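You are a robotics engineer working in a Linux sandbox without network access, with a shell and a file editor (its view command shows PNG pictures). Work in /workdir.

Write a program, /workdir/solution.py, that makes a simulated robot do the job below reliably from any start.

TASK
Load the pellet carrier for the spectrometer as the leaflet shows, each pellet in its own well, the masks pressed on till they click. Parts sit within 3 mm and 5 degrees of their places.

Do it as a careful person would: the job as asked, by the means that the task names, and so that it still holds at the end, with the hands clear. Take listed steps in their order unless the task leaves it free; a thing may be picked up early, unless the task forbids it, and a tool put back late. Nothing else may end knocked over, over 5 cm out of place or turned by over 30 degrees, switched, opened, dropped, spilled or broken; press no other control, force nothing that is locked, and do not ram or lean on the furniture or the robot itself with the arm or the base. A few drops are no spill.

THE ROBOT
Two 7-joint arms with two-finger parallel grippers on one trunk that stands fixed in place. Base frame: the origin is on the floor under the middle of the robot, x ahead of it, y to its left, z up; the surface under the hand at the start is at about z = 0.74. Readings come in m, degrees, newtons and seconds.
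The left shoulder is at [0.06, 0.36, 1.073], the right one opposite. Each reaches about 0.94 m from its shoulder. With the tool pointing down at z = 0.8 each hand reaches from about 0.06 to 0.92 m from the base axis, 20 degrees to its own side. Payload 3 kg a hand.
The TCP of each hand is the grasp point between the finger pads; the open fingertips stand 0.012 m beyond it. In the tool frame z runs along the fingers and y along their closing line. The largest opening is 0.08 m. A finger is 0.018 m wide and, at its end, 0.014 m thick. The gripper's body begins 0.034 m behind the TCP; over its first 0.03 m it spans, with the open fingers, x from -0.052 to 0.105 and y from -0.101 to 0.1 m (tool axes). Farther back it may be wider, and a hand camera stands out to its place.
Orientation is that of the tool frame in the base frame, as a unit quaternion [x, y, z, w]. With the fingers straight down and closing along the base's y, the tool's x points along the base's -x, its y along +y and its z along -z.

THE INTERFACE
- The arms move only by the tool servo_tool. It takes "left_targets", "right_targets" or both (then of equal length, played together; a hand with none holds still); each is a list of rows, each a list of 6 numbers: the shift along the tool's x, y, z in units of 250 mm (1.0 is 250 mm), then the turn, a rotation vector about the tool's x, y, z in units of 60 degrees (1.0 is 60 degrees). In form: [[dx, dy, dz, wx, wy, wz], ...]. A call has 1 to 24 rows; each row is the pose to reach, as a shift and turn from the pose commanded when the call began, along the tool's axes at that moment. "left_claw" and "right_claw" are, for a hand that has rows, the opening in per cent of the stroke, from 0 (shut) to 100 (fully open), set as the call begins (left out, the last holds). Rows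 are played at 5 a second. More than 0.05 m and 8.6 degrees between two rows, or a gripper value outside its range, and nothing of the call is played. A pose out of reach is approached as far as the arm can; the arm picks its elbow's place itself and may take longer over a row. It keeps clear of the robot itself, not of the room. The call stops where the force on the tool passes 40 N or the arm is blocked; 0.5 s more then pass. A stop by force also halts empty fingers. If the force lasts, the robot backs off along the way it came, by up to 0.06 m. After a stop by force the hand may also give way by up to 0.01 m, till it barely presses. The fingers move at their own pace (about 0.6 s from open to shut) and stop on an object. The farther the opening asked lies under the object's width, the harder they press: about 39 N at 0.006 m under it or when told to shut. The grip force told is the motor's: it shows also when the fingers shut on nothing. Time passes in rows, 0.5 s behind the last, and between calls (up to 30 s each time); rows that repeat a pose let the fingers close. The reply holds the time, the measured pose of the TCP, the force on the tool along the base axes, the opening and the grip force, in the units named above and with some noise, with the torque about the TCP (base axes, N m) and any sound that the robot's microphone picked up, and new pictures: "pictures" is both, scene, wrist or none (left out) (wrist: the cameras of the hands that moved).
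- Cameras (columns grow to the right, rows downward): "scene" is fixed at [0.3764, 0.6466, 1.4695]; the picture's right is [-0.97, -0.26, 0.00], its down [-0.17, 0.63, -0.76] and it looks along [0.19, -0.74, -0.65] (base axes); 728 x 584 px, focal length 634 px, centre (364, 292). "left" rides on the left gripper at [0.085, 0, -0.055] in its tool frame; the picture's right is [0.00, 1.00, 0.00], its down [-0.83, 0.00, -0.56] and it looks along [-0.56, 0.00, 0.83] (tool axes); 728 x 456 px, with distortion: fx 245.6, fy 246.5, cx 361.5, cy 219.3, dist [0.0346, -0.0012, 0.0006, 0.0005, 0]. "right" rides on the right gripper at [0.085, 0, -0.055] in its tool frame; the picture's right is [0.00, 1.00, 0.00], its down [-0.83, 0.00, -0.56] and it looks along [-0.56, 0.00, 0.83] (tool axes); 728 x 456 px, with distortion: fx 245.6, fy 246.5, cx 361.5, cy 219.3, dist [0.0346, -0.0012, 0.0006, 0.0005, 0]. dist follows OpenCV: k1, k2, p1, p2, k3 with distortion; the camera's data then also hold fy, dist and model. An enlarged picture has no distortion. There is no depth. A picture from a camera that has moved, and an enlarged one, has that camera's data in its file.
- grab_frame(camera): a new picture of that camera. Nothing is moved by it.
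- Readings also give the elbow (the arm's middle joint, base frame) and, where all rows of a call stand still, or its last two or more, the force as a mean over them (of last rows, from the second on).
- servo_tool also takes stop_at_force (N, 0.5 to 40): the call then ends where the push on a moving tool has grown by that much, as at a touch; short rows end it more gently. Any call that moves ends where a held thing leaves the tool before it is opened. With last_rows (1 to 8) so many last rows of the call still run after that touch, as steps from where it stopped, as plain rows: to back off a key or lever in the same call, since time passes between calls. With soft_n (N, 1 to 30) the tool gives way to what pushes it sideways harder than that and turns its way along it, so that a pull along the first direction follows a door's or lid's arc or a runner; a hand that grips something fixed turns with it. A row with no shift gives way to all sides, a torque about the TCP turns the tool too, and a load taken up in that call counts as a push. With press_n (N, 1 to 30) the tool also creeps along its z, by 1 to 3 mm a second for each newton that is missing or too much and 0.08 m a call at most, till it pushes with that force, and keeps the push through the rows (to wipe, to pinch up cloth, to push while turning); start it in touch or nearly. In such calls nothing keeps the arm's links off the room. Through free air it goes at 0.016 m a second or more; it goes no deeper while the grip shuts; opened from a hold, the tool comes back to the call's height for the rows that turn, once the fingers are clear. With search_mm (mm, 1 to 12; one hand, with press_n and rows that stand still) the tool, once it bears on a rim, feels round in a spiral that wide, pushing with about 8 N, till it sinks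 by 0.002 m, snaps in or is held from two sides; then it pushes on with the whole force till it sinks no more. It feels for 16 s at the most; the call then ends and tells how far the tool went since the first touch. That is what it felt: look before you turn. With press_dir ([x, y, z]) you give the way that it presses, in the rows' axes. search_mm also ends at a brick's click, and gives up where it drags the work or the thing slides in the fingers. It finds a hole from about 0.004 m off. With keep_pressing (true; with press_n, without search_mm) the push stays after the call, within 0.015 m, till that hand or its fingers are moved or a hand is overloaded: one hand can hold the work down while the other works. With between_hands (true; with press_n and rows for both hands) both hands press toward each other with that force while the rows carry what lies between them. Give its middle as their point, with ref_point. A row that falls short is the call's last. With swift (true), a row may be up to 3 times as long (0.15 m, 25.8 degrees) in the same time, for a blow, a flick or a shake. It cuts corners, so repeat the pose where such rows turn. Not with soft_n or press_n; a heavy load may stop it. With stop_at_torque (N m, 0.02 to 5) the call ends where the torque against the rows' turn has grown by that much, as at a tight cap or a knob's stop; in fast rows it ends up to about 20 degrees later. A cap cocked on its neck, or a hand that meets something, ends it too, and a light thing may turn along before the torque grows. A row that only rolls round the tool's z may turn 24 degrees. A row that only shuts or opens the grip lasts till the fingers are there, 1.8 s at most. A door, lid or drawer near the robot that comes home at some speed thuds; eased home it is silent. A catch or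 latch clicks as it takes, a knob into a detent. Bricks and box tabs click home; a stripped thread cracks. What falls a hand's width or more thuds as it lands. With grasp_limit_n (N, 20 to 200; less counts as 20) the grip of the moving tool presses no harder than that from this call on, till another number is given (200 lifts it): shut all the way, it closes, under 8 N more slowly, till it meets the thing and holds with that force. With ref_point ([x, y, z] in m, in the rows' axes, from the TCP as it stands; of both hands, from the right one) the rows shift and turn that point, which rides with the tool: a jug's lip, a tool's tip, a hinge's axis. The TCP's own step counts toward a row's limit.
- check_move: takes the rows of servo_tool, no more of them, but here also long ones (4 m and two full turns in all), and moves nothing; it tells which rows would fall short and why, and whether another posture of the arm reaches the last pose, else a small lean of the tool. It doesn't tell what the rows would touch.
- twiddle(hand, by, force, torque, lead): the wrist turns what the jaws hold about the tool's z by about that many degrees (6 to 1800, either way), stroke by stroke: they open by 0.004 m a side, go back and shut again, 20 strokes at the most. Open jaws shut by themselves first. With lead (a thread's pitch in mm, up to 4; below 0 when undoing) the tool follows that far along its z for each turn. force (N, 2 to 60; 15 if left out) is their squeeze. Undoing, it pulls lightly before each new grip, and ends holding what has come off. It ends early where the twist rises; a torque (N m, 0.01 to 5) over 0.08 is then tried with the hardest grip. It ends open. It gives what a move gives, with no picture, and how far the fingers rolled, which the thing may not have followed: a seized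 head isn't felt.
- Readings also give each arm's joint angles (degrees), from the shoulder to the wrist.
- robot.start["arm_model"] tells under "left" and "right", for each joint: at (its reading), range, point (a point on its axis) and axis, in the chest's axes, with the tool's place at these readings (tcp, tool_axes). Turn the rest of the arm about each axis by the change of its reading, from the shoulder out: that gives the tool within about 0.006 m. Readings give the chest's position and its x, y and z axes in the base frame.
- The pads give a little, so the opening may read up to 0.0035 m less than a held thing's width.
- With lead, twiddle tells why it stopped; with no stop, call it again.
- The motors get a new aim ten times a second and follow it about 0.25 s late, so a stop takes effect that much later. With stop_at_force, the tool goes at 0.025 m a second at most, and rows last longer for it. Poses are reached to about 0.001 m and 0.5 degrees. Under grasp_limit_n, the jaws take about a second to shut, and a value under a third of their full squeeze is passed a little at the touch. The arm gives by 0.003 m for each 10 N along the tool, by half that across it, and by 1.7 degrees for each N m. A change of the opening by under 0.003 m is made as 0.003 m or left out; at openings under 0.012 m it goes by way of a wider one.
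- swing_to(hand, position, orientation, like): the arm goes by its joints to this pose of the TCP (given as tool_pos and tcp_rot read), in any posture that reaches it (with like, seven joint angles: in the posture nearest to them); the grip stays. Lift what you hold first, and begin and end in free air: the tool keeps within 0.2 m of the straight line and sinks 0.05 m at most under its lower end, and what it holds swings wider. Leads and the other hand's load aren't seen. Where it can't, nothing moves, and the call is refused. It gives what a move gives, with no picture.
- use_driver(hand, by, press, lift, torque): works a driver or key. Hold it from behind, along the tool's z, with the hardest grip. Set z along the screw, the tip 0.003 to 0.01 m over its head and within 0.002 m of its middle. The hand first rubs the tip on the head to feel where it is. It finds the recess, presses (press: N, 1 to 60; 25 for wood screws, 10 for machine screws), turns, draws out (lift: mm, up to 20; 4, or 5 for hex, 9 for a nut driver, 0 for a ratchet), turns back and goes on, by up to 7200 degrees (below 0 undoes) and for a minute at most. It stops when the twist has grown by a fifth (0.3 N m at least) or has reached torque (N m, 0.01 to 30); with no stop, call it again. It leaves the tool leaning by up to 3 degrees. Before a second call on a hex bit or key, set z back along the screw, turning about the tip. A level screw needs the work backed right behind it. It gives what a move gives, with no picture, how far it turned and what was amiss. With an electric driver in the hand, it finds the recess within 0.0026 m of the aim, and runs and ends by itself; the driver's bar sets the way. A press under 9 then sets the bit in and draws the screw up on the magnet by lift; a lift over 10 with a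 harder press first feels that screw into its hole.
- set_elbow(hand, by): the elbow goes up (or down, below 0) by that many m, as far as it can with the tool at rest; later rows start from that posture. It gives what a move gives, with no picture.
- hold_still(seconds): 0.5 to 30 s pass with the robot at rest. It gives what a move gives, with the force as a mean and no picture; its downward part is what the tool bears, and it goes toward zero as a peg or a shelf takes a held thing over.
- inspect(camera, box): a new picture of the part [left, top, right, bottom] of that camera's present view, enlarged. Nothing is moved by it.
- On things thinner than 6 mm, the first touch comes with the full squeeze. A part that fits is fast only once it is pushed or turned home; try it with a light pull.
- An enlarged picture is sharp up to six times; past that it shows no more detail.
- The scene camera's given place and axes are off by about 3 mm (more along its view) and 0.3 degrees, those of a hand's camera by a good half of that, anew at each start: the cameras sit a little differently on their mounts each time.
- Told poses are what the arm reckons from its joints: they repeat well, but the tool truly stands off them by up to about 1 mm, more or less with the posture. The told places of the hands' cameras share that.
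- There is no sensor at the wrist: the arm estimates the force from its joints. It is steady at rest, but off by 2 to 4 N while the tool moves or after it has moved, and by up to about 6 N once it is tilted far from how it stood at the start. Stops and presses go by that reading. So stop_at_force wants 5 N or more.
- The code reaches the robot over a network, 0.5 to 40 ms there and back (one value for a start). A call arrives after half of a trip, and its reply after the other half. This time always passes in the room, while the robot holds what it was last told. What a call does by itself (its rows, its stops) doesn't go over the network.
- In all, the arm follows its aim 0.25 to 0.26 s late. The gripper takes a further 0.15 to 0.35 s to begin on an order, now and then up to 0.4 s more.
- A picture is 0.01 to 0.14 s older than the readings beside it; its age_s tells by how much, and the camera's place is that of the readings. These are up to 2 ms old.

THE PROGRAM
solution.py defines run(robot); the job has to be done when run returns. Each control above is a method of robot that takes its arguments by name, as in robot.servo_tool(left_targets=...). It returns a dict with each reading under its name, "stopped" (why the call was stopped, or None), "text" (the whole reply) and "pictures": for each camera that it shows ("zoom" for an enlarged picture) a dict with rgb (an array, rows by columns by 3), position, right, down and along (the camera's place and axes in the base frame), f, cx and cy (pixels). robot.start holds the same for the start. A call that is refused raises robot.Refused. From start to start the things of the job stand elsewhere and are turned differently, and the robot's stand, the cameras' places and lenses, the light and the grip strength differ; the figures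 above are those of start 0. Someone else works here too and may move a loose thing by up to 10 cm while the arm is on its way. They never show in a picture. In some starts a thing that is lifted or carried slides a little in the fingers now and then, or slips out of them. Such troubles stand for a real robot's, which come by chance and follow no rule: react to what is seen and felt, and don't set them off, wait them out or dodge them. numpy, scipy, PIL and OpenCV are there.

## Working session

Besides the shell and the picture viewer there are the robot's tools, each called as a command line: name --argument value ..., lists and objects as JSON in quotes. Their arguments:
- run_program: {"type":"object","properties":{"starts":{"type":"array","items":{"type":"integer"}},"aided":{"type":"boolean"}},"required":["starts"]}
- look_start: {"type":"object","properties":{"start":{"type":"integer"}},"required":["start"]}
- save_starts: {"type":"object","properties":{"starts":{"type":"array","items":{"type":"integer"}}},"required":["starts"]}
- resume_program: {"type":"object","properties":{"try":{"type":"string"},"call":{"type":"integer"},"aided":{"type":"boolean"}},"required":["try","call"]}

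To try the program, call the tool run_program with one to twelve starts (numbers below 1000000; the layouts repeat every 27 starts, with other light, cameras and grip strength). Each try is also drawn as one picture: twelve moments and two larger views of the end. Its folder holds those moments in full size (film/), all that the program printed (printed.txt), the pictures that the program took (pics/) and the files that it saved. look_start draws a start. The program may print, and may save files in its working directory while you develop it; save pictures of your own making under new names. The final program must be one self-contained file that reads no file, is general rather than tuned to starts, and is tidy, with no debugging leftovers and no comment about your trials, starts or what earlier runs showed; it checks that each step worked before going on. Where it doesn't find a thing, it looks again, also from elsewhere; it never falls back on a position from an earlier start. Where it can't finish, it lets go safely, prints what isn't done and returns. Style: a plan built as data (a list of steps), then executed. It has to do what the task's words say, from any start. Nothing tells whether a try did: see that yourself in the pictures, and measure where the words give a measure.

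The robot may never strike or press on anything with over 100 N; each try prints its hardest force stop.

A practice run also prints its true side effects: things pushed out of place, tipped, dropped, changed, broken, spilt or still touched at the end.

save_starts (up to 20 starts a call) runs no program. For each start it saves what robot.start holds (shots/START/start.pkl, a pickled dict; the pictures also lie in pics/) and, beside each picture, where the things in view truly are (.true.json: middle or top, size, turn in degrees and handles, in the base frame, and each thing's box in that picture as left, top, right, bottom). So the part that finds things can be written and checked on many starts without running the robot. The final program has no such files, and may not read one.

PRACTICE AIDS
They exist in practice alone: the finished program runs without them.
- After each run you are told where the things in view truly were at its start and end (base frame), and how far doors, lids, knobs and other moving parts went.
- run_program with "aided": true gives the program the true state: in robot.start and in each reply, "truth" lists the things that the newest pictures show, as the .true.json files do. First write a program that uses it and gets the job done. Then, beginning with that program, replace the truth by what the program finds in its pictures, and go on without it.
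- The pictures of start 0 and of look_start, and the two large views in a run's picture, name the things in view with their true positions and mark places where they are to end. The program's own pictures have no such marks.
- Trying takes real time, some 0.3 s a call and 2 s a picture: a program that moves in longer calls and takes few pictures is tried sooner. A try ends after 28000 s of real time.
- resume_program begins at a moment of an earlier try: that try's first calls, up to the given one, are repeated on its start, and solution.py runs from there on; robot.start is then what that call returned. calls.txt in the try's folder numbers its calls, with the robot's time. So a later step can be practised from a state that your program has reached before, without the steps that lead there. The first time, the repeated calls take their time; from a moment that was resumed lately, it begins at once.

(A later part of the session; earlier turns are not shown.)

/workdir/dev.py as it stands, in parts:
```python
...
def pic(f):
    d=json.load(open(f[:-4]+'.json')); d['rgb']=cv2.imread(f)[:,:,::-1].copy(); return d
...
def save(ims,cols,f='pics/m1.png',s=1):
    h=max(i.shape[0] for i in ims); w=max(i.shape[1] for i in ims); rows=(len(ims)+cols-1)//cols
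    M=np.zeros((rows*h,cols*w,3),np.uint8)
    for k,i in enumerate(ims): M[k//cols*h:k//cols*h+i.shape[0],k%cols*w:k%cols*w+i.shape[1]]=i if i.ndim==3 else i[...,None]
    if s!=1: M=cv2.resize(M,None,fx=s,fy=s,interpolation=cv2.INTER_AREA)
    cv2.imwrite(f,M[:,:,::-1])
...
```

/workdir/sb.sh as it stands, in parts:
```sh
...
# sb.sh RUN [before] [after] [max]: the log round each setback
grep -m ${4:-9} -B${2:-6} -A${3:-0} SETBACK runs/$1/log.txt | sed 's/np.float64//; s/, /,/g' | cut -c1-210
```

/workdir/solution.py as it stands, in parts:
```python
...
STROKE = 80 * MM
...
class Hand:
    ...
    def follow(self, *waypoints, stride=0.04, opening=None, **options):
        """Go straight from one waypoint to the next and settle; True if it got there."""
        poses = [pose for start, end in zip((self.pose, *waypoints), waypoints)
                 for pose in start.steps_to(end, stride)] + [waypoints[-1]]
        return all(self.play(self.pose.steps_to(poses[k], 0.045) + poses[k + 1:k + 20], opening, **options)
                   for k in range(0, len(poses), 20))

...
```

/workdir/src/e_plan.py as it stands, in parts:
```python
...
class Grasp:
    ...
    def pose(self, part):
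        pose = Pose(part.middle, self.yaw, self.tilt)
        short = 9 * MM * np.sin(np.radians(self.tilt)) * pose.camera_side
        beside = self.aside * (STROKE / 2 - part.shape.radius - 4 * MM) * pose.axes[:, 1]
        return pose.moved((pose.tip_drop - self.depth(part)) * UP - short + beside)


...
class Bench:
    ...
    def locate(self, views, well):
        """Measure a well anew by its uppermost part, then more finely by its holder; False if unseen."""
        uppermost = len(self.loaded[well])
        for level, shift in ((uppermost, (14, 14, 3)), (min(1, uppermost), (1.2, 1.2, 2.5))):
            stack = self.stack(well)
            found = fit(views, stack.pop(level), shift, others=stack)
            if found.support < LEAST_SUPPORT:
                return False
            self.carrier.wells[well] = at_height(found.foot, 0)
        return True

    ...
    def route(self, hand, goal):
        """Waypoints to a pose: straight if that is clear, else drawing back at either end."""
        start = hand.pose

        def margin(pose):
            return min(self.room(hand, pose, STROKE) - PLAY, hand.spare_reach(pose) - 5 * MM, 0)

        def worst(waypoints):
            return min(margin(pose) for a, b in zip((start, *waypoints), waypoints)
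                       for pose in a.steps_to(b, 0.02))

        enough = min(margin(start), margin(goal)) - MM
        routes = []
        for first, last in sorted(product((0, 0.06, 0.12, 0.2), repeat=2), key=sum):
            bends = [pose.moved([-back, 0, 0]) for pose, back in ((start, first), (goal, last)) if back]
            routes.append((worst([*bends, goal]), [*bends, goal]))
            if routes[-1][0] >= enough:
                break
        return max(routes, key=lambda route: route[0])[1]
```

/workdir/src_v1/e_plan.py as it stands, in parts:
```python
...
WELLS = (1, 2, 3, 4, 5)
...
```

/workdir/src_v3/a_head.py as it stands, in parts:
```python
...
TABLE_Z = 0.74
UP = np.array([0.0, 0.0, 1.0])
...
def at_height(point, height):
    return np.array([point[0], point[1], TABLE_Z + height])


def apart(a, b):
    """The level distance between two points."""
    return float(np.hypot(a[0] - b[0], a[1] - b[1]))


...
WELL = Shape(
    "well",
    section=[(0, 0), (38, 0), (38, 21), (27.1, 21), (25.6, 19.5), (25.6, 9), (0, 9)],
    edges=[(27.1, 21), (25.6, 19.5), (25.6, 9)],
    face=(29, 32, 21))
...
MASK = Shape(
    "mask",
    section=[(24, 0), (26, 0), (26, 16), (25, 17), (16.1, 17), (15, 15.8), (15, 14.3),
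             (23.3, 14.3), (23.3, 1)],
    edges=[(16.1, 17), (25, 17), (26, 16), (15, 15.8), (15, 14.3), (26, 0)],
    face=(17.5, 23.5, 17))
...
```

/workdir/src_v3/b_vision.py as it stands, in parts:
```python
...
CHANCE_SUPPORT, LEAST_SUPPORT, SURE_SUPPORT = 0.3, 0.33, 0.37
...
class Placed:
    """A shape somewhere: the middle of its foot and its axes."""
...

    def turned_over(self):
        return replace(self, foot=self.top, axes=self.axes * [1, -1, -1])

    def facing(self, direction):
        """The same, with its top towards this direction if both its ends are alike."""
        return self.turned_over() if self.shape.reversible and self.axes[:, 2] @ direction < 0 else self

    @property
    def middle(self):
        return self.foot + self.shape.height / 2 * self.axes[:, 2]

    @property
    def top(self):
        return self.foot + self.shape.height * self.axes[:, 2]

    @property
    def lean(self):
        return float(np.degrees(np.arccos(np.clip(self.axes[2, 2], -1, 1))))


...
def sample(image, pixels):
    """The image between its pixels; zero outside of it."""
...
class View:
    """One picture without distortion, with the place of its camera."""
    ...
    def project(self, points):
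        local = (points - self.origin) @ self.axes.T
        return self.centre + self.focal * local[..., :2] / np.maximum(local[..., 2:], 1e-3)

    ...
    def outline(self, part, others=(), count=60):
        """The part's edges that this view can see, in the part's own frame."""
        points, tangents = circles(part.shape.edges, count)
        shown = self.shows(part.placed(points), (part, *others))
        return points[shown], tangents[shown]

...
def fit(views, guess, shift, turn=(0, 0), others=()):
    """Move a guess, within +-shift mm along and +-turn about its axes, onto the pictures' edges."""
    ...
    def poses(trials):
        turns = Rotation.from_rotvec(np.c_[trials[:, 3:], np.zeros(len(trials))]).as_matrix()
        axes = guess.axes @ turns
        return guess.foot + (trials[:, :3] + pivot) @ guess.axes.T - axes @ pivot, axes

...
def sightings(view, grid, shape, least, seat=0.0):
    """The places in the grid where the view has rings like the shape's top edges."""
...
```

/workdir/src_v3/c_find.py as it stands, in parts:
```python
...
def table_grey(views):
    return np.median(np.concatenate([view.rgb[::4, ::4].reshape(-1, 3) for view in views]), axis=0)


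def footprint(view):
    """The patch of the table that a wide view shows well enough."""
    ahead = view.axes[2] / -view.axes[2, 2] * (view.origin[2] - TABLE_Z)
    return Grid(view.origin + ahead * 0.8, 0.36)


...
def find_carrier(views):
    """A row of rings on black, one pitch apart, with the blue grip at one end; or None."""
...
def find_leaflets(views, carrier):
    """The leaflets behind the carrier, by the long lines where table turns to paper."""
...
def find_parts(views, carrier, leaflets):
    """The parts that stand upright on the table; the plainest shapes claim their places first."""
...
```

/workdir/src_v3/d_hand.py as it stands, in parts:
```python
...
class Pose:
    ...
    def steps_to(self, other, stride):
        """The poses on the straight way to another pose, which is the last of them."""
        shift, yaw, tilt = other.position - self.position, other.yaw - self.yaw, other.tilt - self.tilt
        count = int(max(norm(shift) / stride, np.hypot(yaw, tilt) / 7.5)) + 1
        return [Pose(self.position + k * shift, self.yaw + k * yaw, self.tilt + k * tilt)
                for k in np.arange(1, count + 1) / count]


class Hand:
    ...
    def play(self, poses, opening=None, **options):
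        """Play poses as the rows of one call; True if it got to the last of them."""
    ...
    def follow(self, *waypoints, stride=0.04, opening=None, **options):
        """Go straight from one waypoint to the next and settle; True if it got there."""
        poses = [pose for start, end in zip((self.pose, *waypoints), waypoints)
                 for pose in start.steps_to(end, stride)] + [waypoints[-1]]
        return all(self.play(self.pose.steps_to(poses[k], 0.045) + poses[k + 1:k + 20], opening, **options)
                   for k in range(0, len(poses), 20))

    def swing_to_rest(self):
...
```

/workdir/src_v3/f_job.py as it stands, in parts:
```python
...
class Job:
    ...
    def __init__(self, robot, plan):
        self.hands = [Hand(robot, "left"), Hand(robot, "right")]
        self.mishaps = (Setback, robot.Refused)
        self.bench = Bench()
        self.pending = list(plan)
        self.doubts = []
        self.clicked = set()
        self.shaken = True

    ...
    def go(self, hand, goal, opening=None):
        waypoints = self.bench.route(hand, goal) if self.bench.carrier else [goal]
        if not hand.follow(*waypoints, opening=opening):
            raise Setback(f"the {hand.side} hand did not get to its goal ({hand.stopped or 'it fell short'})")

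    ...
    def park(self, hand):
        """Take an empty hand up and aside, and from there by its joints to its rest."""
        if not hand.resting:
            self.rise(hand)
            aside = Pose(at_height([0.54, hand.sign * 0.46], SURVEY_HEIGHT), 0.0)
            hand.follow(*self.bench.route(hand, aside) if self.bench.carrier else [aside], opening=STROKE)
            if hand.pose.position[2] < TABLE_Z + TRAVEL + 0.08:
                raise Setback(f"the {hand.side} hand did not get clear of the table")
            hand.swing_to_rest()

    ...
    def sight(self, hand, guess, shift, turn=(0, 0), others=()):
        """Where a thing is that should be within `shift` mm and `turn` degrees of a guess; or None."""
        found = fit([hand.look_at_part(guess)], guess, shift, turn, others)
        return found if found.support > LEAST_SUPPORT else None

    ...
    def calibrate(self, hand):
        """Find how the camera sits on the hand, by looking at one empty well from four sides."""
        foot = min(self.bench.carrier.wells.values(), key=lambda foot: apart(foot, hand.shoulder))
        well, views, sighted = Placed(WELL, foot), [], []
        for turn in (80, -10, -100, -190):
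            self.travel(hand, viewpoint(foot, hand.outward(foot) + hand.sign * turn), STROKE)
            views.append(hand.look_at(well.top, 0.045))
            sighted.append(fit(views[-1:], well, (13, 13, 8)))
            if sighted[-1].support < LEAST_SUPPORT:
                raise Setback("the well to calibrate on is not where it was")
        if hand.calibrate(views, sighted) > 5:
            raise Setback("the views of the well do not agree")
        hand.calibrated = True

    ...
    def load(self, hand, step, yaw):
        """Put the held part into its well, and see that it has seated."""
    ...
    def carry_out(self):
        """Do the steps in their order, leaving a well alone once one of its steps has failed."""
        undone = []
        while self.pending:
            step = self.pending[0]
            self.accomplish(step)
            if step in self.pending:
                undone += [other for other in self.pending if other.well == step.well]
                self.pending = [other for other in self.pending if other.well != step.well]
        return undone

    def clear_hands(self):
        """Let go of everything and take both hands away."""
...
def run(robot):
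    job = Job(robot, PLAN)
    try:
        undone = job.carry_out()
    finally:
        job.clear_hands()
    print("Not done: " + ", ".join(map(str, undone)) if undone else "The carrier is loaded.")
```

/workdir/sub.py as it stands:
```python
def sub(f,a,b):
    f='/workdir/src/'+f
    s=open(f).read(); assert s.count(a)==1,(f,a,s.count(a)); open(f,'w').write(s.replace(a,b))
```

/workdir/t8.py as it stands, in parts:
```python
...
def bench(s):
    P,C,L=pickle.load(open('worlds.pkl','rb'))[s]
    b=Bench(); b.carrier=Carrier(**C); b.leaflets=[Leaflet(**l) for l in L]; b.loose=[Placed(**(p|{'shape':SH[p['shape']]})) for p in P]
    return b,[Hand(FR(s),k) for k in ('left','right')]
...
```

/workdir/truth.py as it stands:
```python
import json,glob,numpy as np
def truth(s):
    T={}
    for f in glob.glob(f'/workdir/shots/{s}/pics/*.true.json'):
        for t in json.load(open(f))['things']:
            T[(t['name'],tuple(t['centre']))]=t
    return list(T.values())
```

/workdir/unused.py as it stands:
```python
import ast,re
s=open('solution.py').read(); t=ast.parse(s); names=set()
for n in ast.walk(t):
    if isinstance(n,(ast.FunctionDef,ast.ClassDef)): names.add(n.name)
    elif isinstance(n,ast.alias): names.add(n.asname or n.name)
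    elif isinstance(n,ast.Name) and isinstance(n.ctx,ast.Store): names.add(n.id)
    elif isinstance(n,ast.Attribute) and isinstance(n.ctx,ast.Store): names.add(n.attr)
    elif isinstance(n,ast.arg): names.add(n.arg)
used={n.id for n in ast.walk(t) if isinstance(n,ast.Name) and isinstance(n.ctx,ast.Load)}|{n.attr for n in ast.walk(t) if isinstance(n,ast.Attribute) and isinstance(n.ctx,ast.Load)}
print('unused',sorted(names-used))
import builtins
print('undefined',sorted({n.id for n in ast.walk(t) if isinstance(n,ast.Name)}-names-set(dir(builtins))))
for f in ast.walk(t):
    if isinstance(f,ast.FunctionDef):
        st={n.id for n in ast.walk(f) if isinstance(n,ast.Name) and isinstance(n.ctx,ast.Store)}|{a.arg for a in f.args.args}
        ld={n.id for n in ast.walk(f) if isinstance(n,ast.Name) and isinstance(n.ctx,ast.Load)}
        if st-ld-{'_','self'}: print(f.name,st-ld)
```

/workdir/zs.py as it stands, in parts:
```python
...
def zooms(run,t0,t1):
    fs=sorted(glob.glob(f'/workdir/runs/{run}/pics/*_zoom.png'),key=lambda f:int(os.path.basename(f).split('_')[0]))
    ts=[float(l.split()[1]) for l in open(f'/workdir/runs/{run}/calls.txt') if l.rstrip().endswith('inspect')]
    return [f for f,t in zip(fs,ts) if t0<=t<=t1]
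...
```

View /workdir/pics/m1.png

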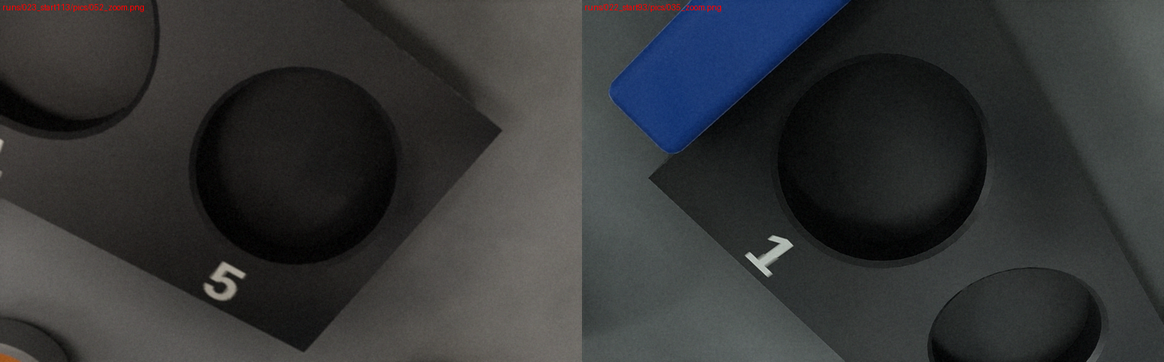

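```bash
cd /workdir && python - <<'E'
from sub import sub
B,C,D,E,F='b_vision.py','c_find.py','d_hand.py','e_plan.py','f_job.py'
sub(B,'''    @property
    def lean(self):''','''    @property
    def seen(self):
        """Whether its support confirms it; a well, black in black, shows less of its outline."""
        return self.support > LEAST_SUPPORT * (0.7 if self.shape is WELL else 1)

    @property
    def lean(self):''')
sub(E,'if found.support < LEAST_SUPPORT:','if not found.seen:')
sub(F,'return found if found.support > LEAST_SUPPORT else None','return found if found.seen else None')
sub(F,'if sighted[-1].support < LEAST_SUPPORT:','if not sighted[-1].seen:')
sub(D,'''        return all(self.play(self.pose.steps_to(poses[k], 0.045) + poses[k + 1:k + 20], opening, **options)
                   for k in range(0, len(poses), 20))
''','''        for k in range(0, len(poses), 20):
            arrived = self.play(self.pose.steps_to(poses[k], 0.045) + poses[k + 1:k + 20], opening, **options)
            if self.stopped:
                break
        return arrived
''')
E
for d in runs/02[23]_*; do grep " found " $d/log.txt | head -1 | python -c "
import sys,ast
d=ast.literal_eval(sys.stdin.read().split('found ')[1]); print(sum(d.values()),end=' ')"; done; echo
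cat > t31.py <<'E'
import os; os.environ['OMP_NUM_THREADS']='1'; os.environ['OPENBLAS_NUM_THREADS']='1'
from dev import *
from zs import zooms
from multiprocessing import Pool
cv2.setNumThreads(0)
def one(run):
    vs=[View(pic(f)) for f in zooms(run,0,1e9)[:8]]
    for k in (0,4):
        g=table_grey(vs[k:k+4])
        for v in vs[k:k+4]: v.grey=g
    c=find_carrier(vs); L=find_leaflets(vs,c); P=find_parts(vs,c,L)
    ws=[]
    S=[r for v in vs for r in sightings(v,footprint(v),WELL,0.2)]
    for w in WELLS: ws.append(round(max([r.support for r in S if apart(r.foot,c.wells[w])<0.005],default=0),2))
    P.sort(key=lambda p:p.support)
    return run,ws,len(L),[(p.kind,round(p.support,2)) for p in P[:3]]
if __name__=='__main__':
    for r in Pool(2).map(one,[os.path.basename(d) for a in sys.argv[1:] for d in sorted(glob.glob(f'runs/{a}_*'))],1): print(*r)
E
python t31.py 022 023 | sed 's/np.float64//g; s/, /,/g'
```

```text
20 20 20 20 20 20 20 20 20 20 20 20 20 20 20 20 20 20 20 20 
022_start84 [0.61,0.61,0.61,0.62,0.62] 2 [('holder',0.5),('holder',0.9),('holder',0.93)]
022_start85 [0.62,0.63,0.63,0.66,0.66] 2 [('holder',0.92),('holder',0.92),('holder',0.97)]
022_start86 [0.58,0.61,0.6,0.62,0.59] 2 [('holder',0.82),('holder',0.82),('holder',0.9)]
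022_start87 [0.61,0.63,0.64,0.66,0.64] 2 [('holder',0.86),('holder',0.9),('holder',0.92)]
022_start88 [0.6,0.62,0.64,0.62,0.61] 2 [('holder',0.88),('holder',0.89),('holder',0.92)]
022_start89 [0.61,0.63,0.63,0.59,0.63] 2 [('holder',0.42),('holder',0.46),('holder',0.91)]
022_start93 [0.56,0.58,0.64,0.64,0.63] 2 [('holder',0.77),('holder',0.79),('holder',0.89)]
022_start94 [0.62,0.64,0.61,0.63,0.63] 2 [('holder',0.51),('spacer',0.72),('holder',0.86)]
023_start111 [0.6,0.61,0.62,0.62,0.59] 2 [('holder',0.47),('holder',0.87),('holder',0.9)]
023_start112 [0.57,0.57,0.61,0.63,0.61] 2 [('holder',0.8),('holder',0.86),('holder',0.88)]
023_start113 [0.59,0.59,0.57,0.55,0.53] 2 [('holder',0.8),('holder',0.88),('holder',0.89)]
023_start114 [0.62,0.64,0.65,0.63,0.61] 2 [('holder',0.86),('holder',0.87),('holder',0.91)]
023_start115 [0.61,0.64,0.66,0.65,0.62] 2 [('holder',0.85),('holder',0.88),('holder',0.89)]
023_start120 [0.63,0.65,0.65,0.66,0.64] 2 [('holder',0.92),('holder',0.93),('holder',0.93)]
023_start81 [0.6,0.62,0.61,0.62,0.61] 2 [('holder',0.79),('holder',0.83),('holder',0.88)]
023_start82 [0.57,0.62,0.63,0.63,0.62] 2 [('holder',0.43),('holder',0.8),('holder',0.82)]
023_start83 [0.59,0.62,0.59,0.56,0.57] 2 [('green',0.54),('holder',0.87),('holder',0.88)]
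023_start90 [0.61,0.61,0.6,0.58,0.61] 2 [('holder',0.84),('holder',0.85),('holder',0.93)]
023_start91 [0.61,0.62,0.6,0.61,0.62] 2 [('holder',0.41),('holder',0.43),('holder',0.87)]
023_start92 [0.61,0.64,0.63,0.64,0.63] 2 [('holder',0.47),('spacer',0.71),('holder',0.89)]
```

```bash
cd /workdir && python - <<'E'
from sub import sub
F='f_job.py'
sub(F,'''        self.pending = list(plan)
''','''        self.pending, self.abandoned = list(plan), []
''')
sub(F,'''        undone = []
        while self.pending:''','''        while self.pending:''')
sub(F,'''                undone += [other''','''                self.abandoned += [other''')
sub(F,'''        return undone

''','''
''')
sub(F,'''        undone = job.carry_out()
    finally:
        job.clear_hands()
    print("Not done: " + ", ".join(map(str, undone)) if undone else "The carrier is loaded.")
''','''        job.carry_out()
    finally:
        job.clear_hands()
        undone = job.abandoned + job.pending
        print("Not done: " + ", ".join(map(str, undone)) if undone else "The carrier is loaded.")
''')
sub(F,'''        """Take an empty hand up and aside, and from there by its joints to its rest."""''','''        """Take a hand up and aside, and from there by its joints to its rest."""''')
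sub(F,'''            hand.follow(*self.bench.route(hand, aside) if self.bench.carrier else [aside], opening=STROKE)
''','''            hand.follow(*self.bench.route(hand, aside), opening=None if hand.held else STROKE)
''')
sub(F,'''        waypoints = self.bench.route(hand, goal) if self.bench.carrier else [goal]
        if not hand.follow(*waypoints, opening=opening):
''','''        if not hand.follow(*self.bench.route(hand, goal), opening=opening):
''')
sub('e_plan.py','''        start = hand.pose

        def margin''','''        if self.carrier is None:
            return [goal]
        start = hand.pose

        def margin''')
E
./mk.sh; python unused.py; awk 'length>110' solution.py; sed -n '/^# -.* the job/,$p' solution.py | sed -n '1,75p;150,215p;385,440p'; grep -n -i -E "start [0-9]|trial|runs?/|debug|TODO|earlier" solution.py
```

```text
unused ['_', '__init__', '__str__', 'run']
undefined ['mishap']
# ------------------------------------------------------------------- the job

@dataclass
class Step:
    """Put a part of this kind into this well."""
    shape: Shape
    kind: str
    well: int

    def __str__(self):
        name = f"{self.kind} pellet" if self.shape is PELLET else self.kind
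        return f"{name} in well {self.well}"


PLAN = [
    *(Step(HOLDER, "holder", well) for well in WELLS),
    *(Step(SPACER, "spacer", well) for well in WELLS),
    *(Step(PELLET, colour, well) for colour, well in zip(PELLET_ORDER, WELLS)),
    *(Step(MASK, "mask", well) for well in WELLS),
]

SURVEY_STOPS = {"left": [(0.42, 0.33), (0.42, 0.05), (0.68, 0.05), (0.68, 0.33)],
                "right": [(0.42, -0.45), (0.42, -0.2), (0.68, -0.2), (0.68, -0.45)]}
SURVEY_SHIFTS = [(0, 0), (-0.04, 0.06), (0.03, -0.06)]
SEARCH_N, PRESS_N = 10, (20, 25, 30)
ATTEMPTS = 12


class Job:
    """Carries out a plan.

    `doubts` are the places where a part was lost or did not sit as it should, `clicked` the wells
    whose masks were heard to click, and `shaken` says that the table has to be looked over anew.
    """

    def __init__(self, robot, plan):
        self.hands = [Hand(robot, "left"), Hand(robot, "right")]
        self.mishaps = (Setback, robot.Refused)
        self.bench = Bench()
        self.pending, self.abandoned = list(plan), []
        self.doubts = []
        self.clicked = set()
        self.shaken = True

    # Moving about

    def go(self, hand, goal, opening=None):
        if not hand.follow(*self.bench.route(hand, goal), opening=opening):
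            raise Setback(f"the {hand.side} hand did not get to its goal ({hand.stopped or 'it fell short'})")

    def travel(self, hand, goal, opening=None):
        """Bring a hand to a pose above the things, with the other hand out of its way."""
        for other in self.hands:
            if other is not hand:
                self.park(other)
        self.go(hand, goal, opening)

    def rise(self, hand):
        """Straight up to the travelling height."""
        for _ in range(3):
            if hand.pose.position[2] < TABLE_Z + TRAVEL - 5 * MM:
                hand.follow(hand.pose.at(TRAVEL), stride=0.02)

    def park(self, hand):
        """Take a hand up and aside, and from there by its joints to its rest."""
        if not hand.resting:
            self.rise(hand)
            aside = Pose(at_height([0.54, hand.sign * 0.46], SURVEY_HEIGHT), 0.0)
            hand.follow(*self.bench.route(hand, aside), opening=None if hand.held else STROKE)
            if hand.pose.position[2] < TABLE_Z + TRAVEL + 0.08:
                raise Setback(f"the {hand.side} hand did not get clear of the table")
            hand.swing_to_rest()

    # Looking

            places = [bench.carrier.wells[well] for well in WELLS[::2]]
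            places += unexplained(views, bench.carrier, bench.distance)
            for place in sorted(places, key=lambda place: apart(place, last))[:8]:
                if self.missing():
                    yield place

    def search(self, place, before):
        """Look closely at a place, and note the parts there. True if one has fallen and can be taken."""
        bench, place = self.bench, at_height(place, 0.025)
        hand, poses = max(((hand, bench.lookouts(hand, place)) for hand in self.hands),
                          key=lambda option: len(option[1]) - apart(option[0].shoulder, place))
        views = []
        for pose in poses:
            self.travel(hand, pose, STROKE)
            views.append(hand.look_at(place, SEARCH_RADIUS))
        if len(views) < 2:
            return False
        near = [part for part in bench.loose if apart(part.foot, place) < SEARCH_RADIUS - 0.015]
        checked = [confirm(views, part, 6, SURE_SUPPORT) for part in near]
        bench.loose = [part for part in bench.loose + checked if part and part not in near]
        for well, foot in list(bench.carrier.wells.items()):
            if apart(foot, place) < SEARCH_RADIUS:
                bench.locate(views, well)
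        while part := self.find_missing(views, place):
            if is_seated(part, Placed(part.shape, at_height(part.foot, 0))):
                bench.loose.append(replace(part, axes=np.eye(3)))
            elif not self.count_in(part):
                covered = [old for old in before if old.kind != STRAY and apart(old.foot, part.foot) < 0.06
                           and all(apart(old.foot, new.foot) > 0.02 for new in bench.loose)]
                bench.loose += [replace(old, kind=OBSTACLE) for old in covered if not sunk_into(old, [part])]
                part.kind = STRAY
                bench.loose.append(part)
                if bench.best_grasp(part, self.hands):
                    self.doubts.append(place)
                    return True
                part.kind = OBSTACLE
        return False

    def find_missing(self, views, place):
        """The missing part that these views show best, or None."""
        bench, missing = self.bench, self.missing()
        known = [part for part in bench.loose + [part for well in WELLS for part in bench.stack(well)]
                 if apart(part.foot, place) < SEARCH_RADIUS + 0.07]
        shapes = dict.fromkeys(step.shape for step in self.pending if missing[step.kind])
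        found = [replace(part, kind=tumbled_kind(views, part)) for shape in shapes
                 for part in find_tumbled(views, shape, place, known) if part.support > SURE_SUPPORT]
        found = [part for part in found
                 if missing[part.kind] and all(sheet.distance(part.middle) > 0 for sheet in bench.leaflets)]
        return max(found, key=lambda part: evidence(views, part, known), default=None)

    def count_in(self, part):
        """If a part that was found lies in a place meant for it, finish its step there."""
        for step in self.pending:
            seat = self.bench.seat(step.shape, step.well)
            if step.kind == part.kind and self.is_due(step) and is_seated(part, seat):
                if step.shape is MASK and step.well not in self.clicked:
                    self.press_lying(part, step.well)
                self.finish(step)
                return True
        return False

    # Handling

    def choose(self, kind, loaders):
        """A part of this kind and the grasp for it; parts that a loader can take upright come first."""
        bench, options = self.bench, []
        else:
            self.load(grasp.hand, step, yaws[grasp.hand])

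    def accomplish(self, step):
        """Work on a step, taking stock after each setback, till it is done or proves hopeless."""
        for _ in range(ATTEMPTS):
            try:
                if step in self.pending and (self.shaken or not self.has_part_for(step)):
                    self.empty_hands()
                    self.take_stock()
                    self.shaken = False
                if step not in self.pending or not self.has_part_for(step):
                    return
                self.advance(step)
            except self.mishaps as mishap:
                print(f"{step}: {mishap}")
                self.shaken = True

    def carry_out(self):
        """Do the steps in their order, leaving a well alone once one of its steps has failed."""
        while self.pending:
            step = self.pending[0]
            self.accomplish(step)
            if step in self.pending:
                self.abandoned += [other for other in self.pending if other.well == step.well]
                self.pending = [other for other in self.pending if other.well != step.well]

    def clear_hands(self):
        """Let go of everything and take both hands away."""
        for action in (self.empty_hands, *(partial(self.park, hand) for hand in self.hands)):
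            try:
                action()
            except self.mishaps as mishap:
                print(f"while clearing the hands: {mishap}")


def run(robot):
    job = Job(robot, PLAN)
    try:
        job.carry_out()
    finally:
        job.clear_hands()
        undone = job.abandoned + job.pending
        print("Not done: " + ", ".join(map(str, undone)) if undone else "The carrier is loaded.")
326:    def poses(trials):
327:        turns = Rotation.from_rotvec(np.c_[trials[:, 3:], np.zeros(len(trials))]).as_matrix()
329:        return guess.foot + (trials[:, :3] + pivot) @ guess.axes.T - axes @ pivot, axes
331:    def scores(trials, blur, every=1):
332:        feet, axes = poses(trials)
340:    trials = random.uniform(-span, span, (count, 5))
341:    kept = trials[np.argsort(-scores(trials, coarse, 3))[:12]]
346:        trials = np.clip(kept[:, None] + nudges, -span, span)
347:        rated = scores(trials.reshape(-1, 5), blur).reshape(trials.shape[:2])
349:        kept = trials[order, rated.argmax(axis=1)[order]]
921:        def misfits(trial):
922:            errors = [trial[:3] / (2 * MM), trial[3:6] / np.radians(0.2), trial[8:] / MM]
924:                view.remount(trial[:6])
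925:                told = view.axes @ (top + trial[6:] - view.origin)
```

```bash
cd /workdir && sed -i 's/\btrials\b/offsets/g' src/b_vision.py && sed -i 's/\btrial\b/unknowns/g' src/d_hand.py && ./mk.sh && python unused.py; awk 'length>110' solution.py; grep -c -i "trial" solution.py; grep -n "open(\|_LOG\|import os" solution.py; cp solution.py final_v1.py; md5sum solution.py; head -5 runs/023_start81/calls.txt
```

```text
unused ['_', '__init__', '__str__', 'run']
undefined ['mishap']
0
9499874de7f7f9a5f19d26c9aa8ac741  solution.py
1 1.3 s servo_tool
2 3.0 s swing_to
3 5.5 s servo_tool
4 5.5 s inspect
5 7.8 s servo_tool
```

run_program --starts '[14,15,16,17,18,19]'

```text
start 14: the program ran to its end; ended at 903 s after 555 calls; force stops 0; side effects: none; picture: runs/024_start14/film.png
truly, at the start (base frame, m): pellet carrier middle [0.588, 0.012, 0.757], turned -89.0 degrees; steel holder middle [0.789, 0.403, 0.755], turned -137.0 degrees; spacer ring middle [0.887, 0.261, 0.749], turned 138.0 degrees; iron ore pellet middle [0.757, -0.187, 0.747], turned 151.0 degrees; steel holder middle [0.471, 0.323, 0.755], turned 44.0 degrees; spacer ring middle [0.808, 0.313, 0.749], turned -34.0 degrees; limestone pellet middle [0.446, 0.012, 0.747], turned 56.0 degrees; steel holder middle [0.713, 0.094, 0.755], turned -9.0 degrees; spacer ring middle [0.793, 0.157, 0.749], turned -80.0 degrees; bauxite pellet middle [0.643, -0.248, 0.747], turned -142.0 degrees; steel holder middle [0.698, 0.337, 0.755], turned 23.0 degrees; spacer ring middle [0.67, 0.252, 0.749], turned 44.0 degrees; manganese ore pellet middle [0.688, -0.081, 0.747], turned 167.0 degrees; steel holder middle [0.722, 0.019, 0.755], turned -160.0 degrees; spacer ring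 middle [0.434, -0.199, 0.749], turned 87.0 degrees; copper ore pellet middle [0.698, 0.174, 0.747], turned 37.0 degrees
truly, at the end (base frame, m): pellet carrier middle [0.588, 0.012, 0.757], turned -89.0 degrees; steel holder middle [0.593, 0.003, 0.764], turned -124.0 degrees; spacer ring middle [0.595, -0.133, 0.762], turned 150.0 degrees; iron ore pellet middle [0.589, 0.139, 0.778], turned 133.0 degrees; steel holder middle [0.591, 0.071, 0.764], turned 45.0 degrees; spacer ring middle [0.589, 0.139, 0.762], turned -24.0 degrees; limestone pellet middle [0.591, 0.071, 0.778], turned 104.0 degrees; steel holder middle [0.593, -0.065, 0.764], turned 12.0 degrees; spacer ring middle [0.593, 0.002, 0.762], turned -130.0 degrees; bauxite pellet middle [0.593, 0.002, 0.778], turned -148.0 degrees; steel holder middle [0.589, 0.139, 0.764], turned 21.0 degrees; spacer ring middle [0.591, 0.07, 0.762], turned 60.0 degrees; manganese ore pellet middle [0.593, -0.065, 0.778], turned -150.0 degrees; steel holder middle [0.595, -0.133, 0.764], turned 176.0 degrees; copper ore pellet middle [0.595, -0.133, 0.778], turned 60.0 degrees; mask middle [0.595, -0.133, 0.779], turned -102.0 degrees
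The carrier is loaded.

start 15: the program ran to its end; ended at 880 s after 553 calls; force stops 0; side effects: none; picture: runs/024_start15/film.png
truly, at the start (base frame, m): pellet carrier middle [0.586, -0.066, 0.757], turned -92.0 degrees; steel holder middle [0.392, 0.172, 0.755], turned 107.0 degrees; spacer ring middle [0.496, 0.244, 0.749], turned -37.0 degrees; iron ore pellet middle [0.642, -0.344, 0.747], turned 23.0 degrees; steel holder middle [0.582, 0.214, 0.755], turned -175.0 degrees; spacer ring middle [0.72, 0.045, 0.749], turned 170.0 degrees; limestone pellet middle [0.438, -0.055, 0.747], turned 1.0 degrees; steel holder middle [0.469, 0.026, 0.755], turned 146.0 degrees; spacer ring middle [0.878, 0.261, 0.749], turned 152.0 degrees; bauxite pellet middle [0.687, -0.136, 0.747], turned 0.0 degrees; steel holder middle [0.73, 0.301, 0.755], turned 148.0 degrees; spacer ring middle [0.754, -0.096, 0.749], turned 5.0 degrees; manganese ore pellet middle [0.841, -0.349, 0.747], turned -117.0 degrees; steel holder middle [0.761, 0.144, 0.755], turned -150.0 degrees; spacer ring middle [0.764, 0.226, 0.749], turned -77.0 degrees; copper ore pellet middle [0.773, -0.21, 0.747], turned 155.0 degrees
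truly, at the end (base frame, m): pellet carrier middle [0.586, -0.066, 0.757], turned -92.0 degrees; steel holder middle [0.588, -0.144, 0.764], turned 42.0 degrees; steel holder middle [0.593, -0.007, 0.764], turned -169.0 degrees; spacer ring middle [0.589, -0.076, 0.762], turned 135.0 degrees; steel holder middle [0.585, -0.212, 0.764], turned 164.0 degrees; spacer ring middle [0.585, -0.212, 0.762], turned 108.0 degrees; bauxite pellet middle [0.59, -0.075, 0.778], turned -25.0 degrees; steel holder middle [0.595, 0.061, 0.764], turned 143.0 degrees; spacer ring middle [0.588, -0.144, 0.762], turned -32.0 degrees; manganese ore pellet middle [0.589, -0.144, 0.778], turned -115.0 degrees; steel holder middle [0.589, -0.076, 0.764], turned -108.0 degrees; spacer ring middle [0.595, 0.061, 0.762], turned -63.0 degrees; copper ore pellet middle [0.585, -0.213, 0.778], turned 96.0 degrees; mask middle [0.593, -0.007, 0.779], turned -104.0 degrees; mask middle [0.589, -0.076, 0.779], turned 89.0 degrees; mask middle [0.585, -0.212, 0.779], turned 5.0 degrees
holder in well 1: the holder is not where it was
spacer in well 5: the left hand did not get to its goal (it fell short)
spacer in well 5: the spacer has slipped out of the fingers
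The carrier is loaded.

start 16: the program ran to its end; ended at 824 s after 508 calls; force stops 0; side effects: none; picture: runs/024_start16/film.png
truly, at the start (base frame, m): pellet carrier middle [0.593, 0.054, 0.757], turned -90.0 degrees; steel holder middle [0.764, 0.284, 0.755], turned 120.0 degrees; spacer ring middle [0.372, 0.14, 0.749], turned -89.0 degrees; iron ore pellet middle [0.783, -0.026, 0.747], turned -107.0 degrees; steel holder middle [0.883, 0.374, 0.755], turned -180.0 degrees; spacer ring middle [0.679, 0.155, 0.749], turned 60.0 degrees; limestone pellet middle [0.379, -0.003, 0.747], turned 126.0 degrees; steel holder middle [0.633, 0.304, 0.755], turned -142.0 degrees; spacer ring middle [0.429, 0.22, 0.749], turned 28.0 degrees; bauxite pellet middle [0.72, -0.141, 0.747], turned -115.0 degrees; steel holder middle [0.349, 0.273, 0.755], turned 28.0 degrees; spacer ring middle [0.684, 0.044, 0.749], turned 90.0 degrees; manganese ore pellet middle [0.688, -0.04, 0.747], turned -90.0 degrees; steel holder middle [0.768, 0.177, 0.755], turned -119.0 degrees; spacer ring middle [0.49, 0.086, 0.749], turned -141.0 degrees; copper ore pellet middle [0.631, -0.27, 0.747], turned 65.0 degrees
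truly, at the end (base frame, m): pellet carrier middle [0.593, 0.054, 0.757], turned -90.0 degrees; steel holder middle [0.597, 0.045, 0.764], turned 131.0 degrees; spacer ring middle [0.598, 0.044, 0.762], turned -153.0 degrees; iron ore pellet middle [0.597, 0.181, 0.778], turned -126.0 degrees; steel holder middle [0.597, -0.092, 0.764], turned 175.0 degrees; spacer ring middle [0.596, 0.112, 0.762], turned 120.0 degrees; limestone pellet middle [0.597, 0.113, 0.778], turned 68.0 degrees; steel holder middle [0.596, 0.113, 0.764], turned -144.0 degrees; spacer ring middle [0.597, 0.182, 0.762], turned 54.0 degrees; bauxite pellet middle [0.598, 0.045, 0.778], turned -138.0 degrees; steel holder middle [0.597, 0.182, 0.764], turned -32.0 degrees; spacer ring middle [0.597, -0.092, 0.762], turned 134.0 degrees; manganese ore pellet middle [0.597, -0.023, 0.778], turned -51.0 degrees; steel holder middle [0.597, -0.023, 0.764], turned -78.0 degrees; spacer ring middle [0.597, -0.023, 0.762], turned 180.0 degrees; copper ore pellet middle [0.597, -0.092, 0.778], turned 52.0 degrees
The carrier is loaded.

start 17: the program ran to its end; ended at 781 s after 485 calls; force stops 0; side effects: none; picture: runs/024_start17/film.png
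truly, at the start (base frame, m): pellet carrier middle [0.654, -0.107, 0.757], turned -91.0 degrees; steel holder middle [0.51, -0.062, 0.755], turned 37.0 degrees; spacer ring middle [0.867, 0.153, 0.749], turned 158.0 degrees; iron ore pellet middle [0.714, -0.417, 0.747], turned -146.0 degrees; steel holder middle [0.756, 0.067, 0.755], turned -142.0 degrees; spacer ring middle [0.724, 0.225, 0.749], turned -29.0 degrees; limestone pellet middle [0.802, -0.329, 0.747], turned 160.0 degrees; steel holder middle [0.422, 0.073, 0.755], turned -108.0 degrees; spacer ring middle [0.743, 0.153, 0.749], turned -46.0 degrees; bauxite pellet middle [0.751, -0.157, 0.747], turned 159.0 degrees; spacer ring middle [0.819, -0.013, 0.749], turned 56.0 degrees; manganese ore pellet middle [0.715, -0.335, 0.747], turned -27.0 degrees; steel holder middle [0.751, -0.055, 0.755], turned -179.0 degrees; spacer ring middle [0.803, 0.258, 0.749], turned 148.0 degrees; copper ore pellet middle [0.557, -0.143, 0.747], turned 20.0 degrees; mask middle [0.829, -0.258, 0.748], turned -98.0 degrees
truly, at the end (base frame, m): pellet carrier middle [0.654, -0.107, 0.757], turned -91.0 degrees; steel holder middle [0.656, -0.252, 0.764], turned -171.0 degrees; spacer ring middle [0.656, -0.184, 0.762], turned 110.0 degrees; iron ore pellet middle [0.658, 0.02, 0.778], turned -140.0 degrees; steel holder middle [0.657, -0.116, 0.764], turned -114.0 degrees; spacer ring middle [0.659, -0.048, 0.762], turned -13.0 degrees; limestone pellet middle [0.659, -0.048, 0.778], turned 162.0 degrees; steel holder middle [0.659, -0.048, 0.764], turned -66.0 degrees; spacer ring middle [0.658, -0.116, 0.762], turned -35.0 degrees; bauxite pellet middle [0.657, -0.117, 0.778], turned 138.0 degrees;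 steel holder middle [0.659, 0.02, 0.764], turned 174.0 degrees; spacer ring middle [0.657, -0.251, 0.762], turned -138.0 degrees; manganese ore pellet middle [0.657, -0.184, 0.778], turned -24.0 degrees; steel holder middle [0.656, -0.184, 0.764], turned 144.0 degrees; spacer ring middle [0.659, 0.02, 0.762], turned 157.0 degrees; copper ore pellet middle [0.656, -0.252, 0.778], turned 171.0 degrees
The carrier is loaded.

start 18: the program ran to its end; ended at 766 s after 494 calls; force stops 0; side effects: none; picture: runs/024_start18/film.png
truly, at the start (base frame, m): pellet carrier middle [0.591, -0.017, 0.757], turned -90.0 degrees; steel holder middle [0.418, 0.091, 0.755], turned 27.0 degrees; spacer ring middle [0.775, 0.33, 0.749], turned 143.0 degrees; iron ore pellet middle [0.785, -0.152, 0.747], turned -79.0 degrees; steel holder middle [0.478, 0.176, 0.755], turned 150.0 degrees; spacer ring middle [0.781, 0.039, 0.749], turned -33.0 degrees; limestone pellet middle [0.711, -0.128, 0.747], turned 99.0 degrees; steel holder middle [0.649, 0.363, 0.755], turned -112.0 degrees; spacer ring middle [0.893, 0.304, 0.749], turned 78.0 degrees; bauxite pellet middle [0.763, 0.118, 0.747], turned -97.0 degrees; steel holder middle [0.567, 0.384, 0.755], turned -3.0 degrees; spacer ring middle [0.696, 0.026, 0.749], turned -132.0 degrees; manganese ore pellet middle [0.625, 0.21, 0.747], turned -180.0 degrees; steel holder middle [0.694, 0.2, 0.755], turned -77.0 degrees; spacer ring middle [0.562, 0.309, 0.749], turned 25.0 degrees; copper ore pellet middle [0.483, -0.098, 0.747], turned 174.0 degrees
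truly, at the end (base frame, m): pellet carrier middle [0.591, -0.017, 0.757], turned -90.0 degrees; steel holder middle [0.596, -0.095, 0.764], turned 70.0 degrees; spacer ring middle [0.594, 0.11, 0.762], turned 151.0 degrees; iron ore pellet middle [0.593, 0.11, 0.778], turned -30.0 degrees; steel holder middle [0.595, -0.163, 0.764], turned 93.0 degrees; spacer ring middle [0.595, -0.163, 0.762], turned -4.0 degrees; limestone pellet middle [0.594, 0.042, 0.778], turned 84.0 degrees; steel holder middle [0.595, 0.042, 0.764], turned -117.0 degrees; spacer ring middle [0.596, -0.095, 0.762], turned 92.0 degrees; bauxite pellet middle [0.594, -0.025, 0.778], turned -63.0 degrees; steel holder middle [0.593, 0.11, 0.764], turned -11.0 degrees; spacer ring middle [0.594, -0.025, 0.762], turned -100.0 degrees; manganese ore pellet middle [0.595, -0.095, 0.778], turned -160.0 degrees; steel holder middle [0.594, -0.026, 0.764], turned -38.0 degrees; spacer ring middle [0.594, 0.041, 0.762], turned 27.0 degrees; copper ore pellet middle [0.595, -0.163, 0.778], turned -144.0 degrees
mask in well 1: the fingers did not get down round the mask
The carrier is loaded.

start 19: the program ran to its end; ended at 796 s after 501 calls; force stops 0; side effects: none; picture: runs/024_start19/film.png
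truly, at the start (base frame, m): pellet carrier middle [0.656, -0.101, 0.757], turned -90.0 degrees; steel holder middle [0.521, -0.193, 0.755], turned -76.0 degrees; spacer ring middle [0.781, 0.079, 0.749], turned -178.0 degrees; iron ore pellet middle [0.793, -0.377, 0.747], turned -18.0 degrees; steel holder middle [0.552, 0.116, 0.755], turned 159.0 degrees; spacer ring middle [0.595, 0.196, 0.749], turned 78.0 degrees; limestone pellet middle [0.615, -0.358, 0.747], turned -33.0 degrees; steel holder middle [0.662, 0.14, 0.755], turned 91.0 degrees; spacer ring middle [0.834, -0.199, 0.749], turned -100.0 degrees; bauxite pellet middle [0.833, -0.268, 0.747], turned 110.0 degrees; steel holder middle [0.835, 0.203, 0.755], turned -132.0 degrees; spacer ring middle [0.846, 0.105, 0.749], turned 172.0 degrees; manganese ore pellet middle [0.802, -0.461, 0.747], turned 12.0 degrees; steel holder middle [0.821, -0.021, 0.755], turned -175.0 degrees; spacer ring middle [0.543, -0.073, 0.749], turned 14.0 degrees; copper ore pellet middle [0.78, -0.138, 0.747], turned -98.0 degrees
truly, at the end (base frame, m): pellet carrier middle [0.656, -0.101, 0.757], turned -90.0 degrees; steel holder middle [0.661, -0.111, 0.764], turned -91.0 degrees; spacer ring middle [0.66, -0.042, 0.762], turned -152.0 degrees; iron ore pellet middle [0.66, 0.026, 0.778], turned -42.0 degrees; steel holder middle [0.66, -0.042, 0.764], turned -179.0 degrees; spacer ring middle [0.66, 0.026, 0.762], turned 101.0 degrees; limestone pellet middle [0.66, -0.042, 0.778], turned -40.0 degrees; steel holder middle [0.66, 0.026, 0.764], turned 116.0 degrees; bauxite pellet middle [0.661, -0.11, 0.778], turned 58.0 degrees; steel holder middle [0.661, -0.179, 0.764], turned -179.0 degrees; spacer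 ring middle [0.662, -0.179, 0.762], turned 146.0 degrees; manganese ore pellet middle [0.661, -0.179, 0.778], turned 25.0 degrees; steel holder middle [0.66, -0.247, 0.764], turned -20.0 degrees; spacer ring middle [0.661, -0.111, 0.762], turned -21.0 degrees; copper ore pellet middle [0.661, -0.247, 0.778], turned 64.0 degrees; mask middle [0.66, -0.042, 0.779], turned 84.0 degrees
The carrier is loaded.
```

```bash
cd /workdir; ls runs/024_start14 runs/024_start14/film; ls runs/024_start14/pics | head -8; ls runs/024_start14/pics | tail -4; cat zs.py mont.py
```

```text
runs/024_start14:
calls.txt
film
film.png
pics
printed.txt
solution.py

runs/024_start14/film:
00_0s.png
01_48s.png
02_77s.png
03_119s.png
04_161s.png
05_231s.png
06_289s.png
07_402s.png
08_498s.png
09_685s.png
10_803s.png
11_903s.png
000_left.json
000_left.png
000_right.json
000_right.png
000_scene.json
000_scene.png
005_zoom.json
005_zoom.png
594_zoom.json
594_zoom.png
604_zoom.json
604_zoom.png
import sys,glob,os
def zooms(run,t0,t1):
    fs=sorted(glob.glob(f'/workdir/runs/{run}/pics/*_zoom.png'),key=lambda f:int(os.path.basename(f).split('_')[0]))
    ts=[float(l.split()[1]) for l in open(f'/workdir/runs/{run}/calls.txt') if l.rstrip().endswith('inspect')]
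    return [f for f,t in zip(fs,ts) if t0<=t<=t1]
if __name__=='__main__': print(' '.join(os.path.relpath(f) for f in zooms(sys.argv[1],float(sys.argv[2]),float(sys.argv[3]))))
import sys
from PIL import Image, ImageDraw
def mont(files, out, cols=2, scale=1.0):
    ims=[Image.open(f).convert('RGB') for f in files]
    w=max(i.width for i in ims); h=max(i.height for i in ims)
    rows=(len(ims)+cols-1)//cols
    M=Image.new('RGB',(w*cols,h*rows))
    for k,i in enumerate(ims):
        ImageDraw.Draw(i).text((3,3),files[k][-40:],fill=(255,0,0))
        M.paste(i,((k%cols)*w,(k//cols)*h))
    if scale!=1: M=M.resize((int(M.width*scale),int(M.height*scale)),Image.LANCZOS)
    M.save(out)
if __name__=='__main__':
    mont(sys.argv[4:],sys.argv[1],int(sys.argv[2]),float(sys.argv[3]))
```

```bash
cd /workdir && cat > sheet.py <<'E'
# sheet.py RUN... : per start the leaflet and the last close picture of each well, with the mask measured
import os; os.environ['OMP_NUM_THREADS']='1'; os.environ['OPENBLAS_NUM_THREADS']='1'
from dev import *
from zs import zooms
from multiprocessing import Pool
cv2.setNumThreads(0)
def one(run):
    Z=zooms(run,0,1e9); vs=[View(pic(f)) for f in Z[:8]]
    for k in (0,4):
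        g=table_grey(vs[k:k+4])
        for v in vs[k:k+4]: v.grey=g
    c=find_carrier(vs); L=find_leaflets(vs,c); L=min(L,key=lambda l:abs(l.middle[1]-c.middle[1]))
    s=View(pic(f'runs/{run}/pics/000_scene.png')); up=np.cos(np.radians(30))*UP+np.sin(np.radians(30))*L.back; side=np.cross(L.back,UP)
    best=None
    for f in [f'runs/{run}/pics/000_scene.png']+sorted(glob.glob(f'runs/{run}/film/*.png'))[-1:]:
        im=cv2.resize(cv2.imread(f)[:,:,::-1],s.rgb.shape[1::-1])
        u,v=np.meshgrid(np.linspace(-0.03,0.22,420),np.linspace(0.13,0.0,200))
        P=np.array([L.middle[0],L.middle[1],TABLE_Z])+u[...,None]*side+v[...,None]*up
        best=sample(np.ascontiguousarray(im),s.project(P))
    row=[best]; info=[]
    for w in WELLS:
        for f in Z[::-1]:
            d=json.load(open(f[:-4]+'.json')); a=np.array(d['along']); o=np.array(d['position']); p=o+a*(0.7795-o[2])/a[2]
            if apart(p,c.wells[w])<0.012 and o[2]>0.87: break
        v=View(pic(f)); m=fit([v],Placed(MASK,at_height(c.wells[w],0.031)),(6,6,6),(10,10))
        info.append('z%.0f/l%.1f'%((m.foot[2]-TABLE_Z)*1e3,m.lean)); h=v.rgb.shape[0]; x=v.rgb.shape[1]//2
        row.append(cv2.resize(v.rgb[:,x-h//2:x+h//2],(200,200),interpolation=cv2.INTER_AREA))
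    im=np.ascontiguousarray(np.hstack(row)); cv2.putText(im,run,(4,16),0,0.55,(255,0,0),2)
    return im,run,info
if __name__=='__main__':
    R=Pool(2).map(one,[os.path.basename(d) for a in sys.argv[1:] for d in sorted(glob.glob(f'runs/{a}*'))],1)
    for r in R: print(*r[1:])
    save([r[0] for r in R],1)
E
python sheet.py 024_
```

```text
024_start14 ['z28/l14.1', 'z37/l14.1', 'z35/l2.2', 'z31/l0.0', 'z31/l0.0']
024_start15 ['z26/l11.1', 'z26/l10.7', 'z31/l0.0', 'z31/l0.0', 'z31/l0.0']
024_start16 ['z28/l12.0', 'z26/l14.1', 'z34/l10.8', 'z27/l4.7', 'z31/l0.0']
024_start17 ['z25/l10.1', 'z25/l10.0', 'z31/l0.0', 'z31/l0.0', 'z31/l0.0']
024_start18 ['z27/l13.5', 'z26/l14.1', 'z28/l6.1', 'z31/l0.0', 'z31/l0.0']
024_start19 ['z33/l12.7', 'z29/l12.7', 'z31/l0.0', 'z31/l0.0', 'z31/l0.0']
```

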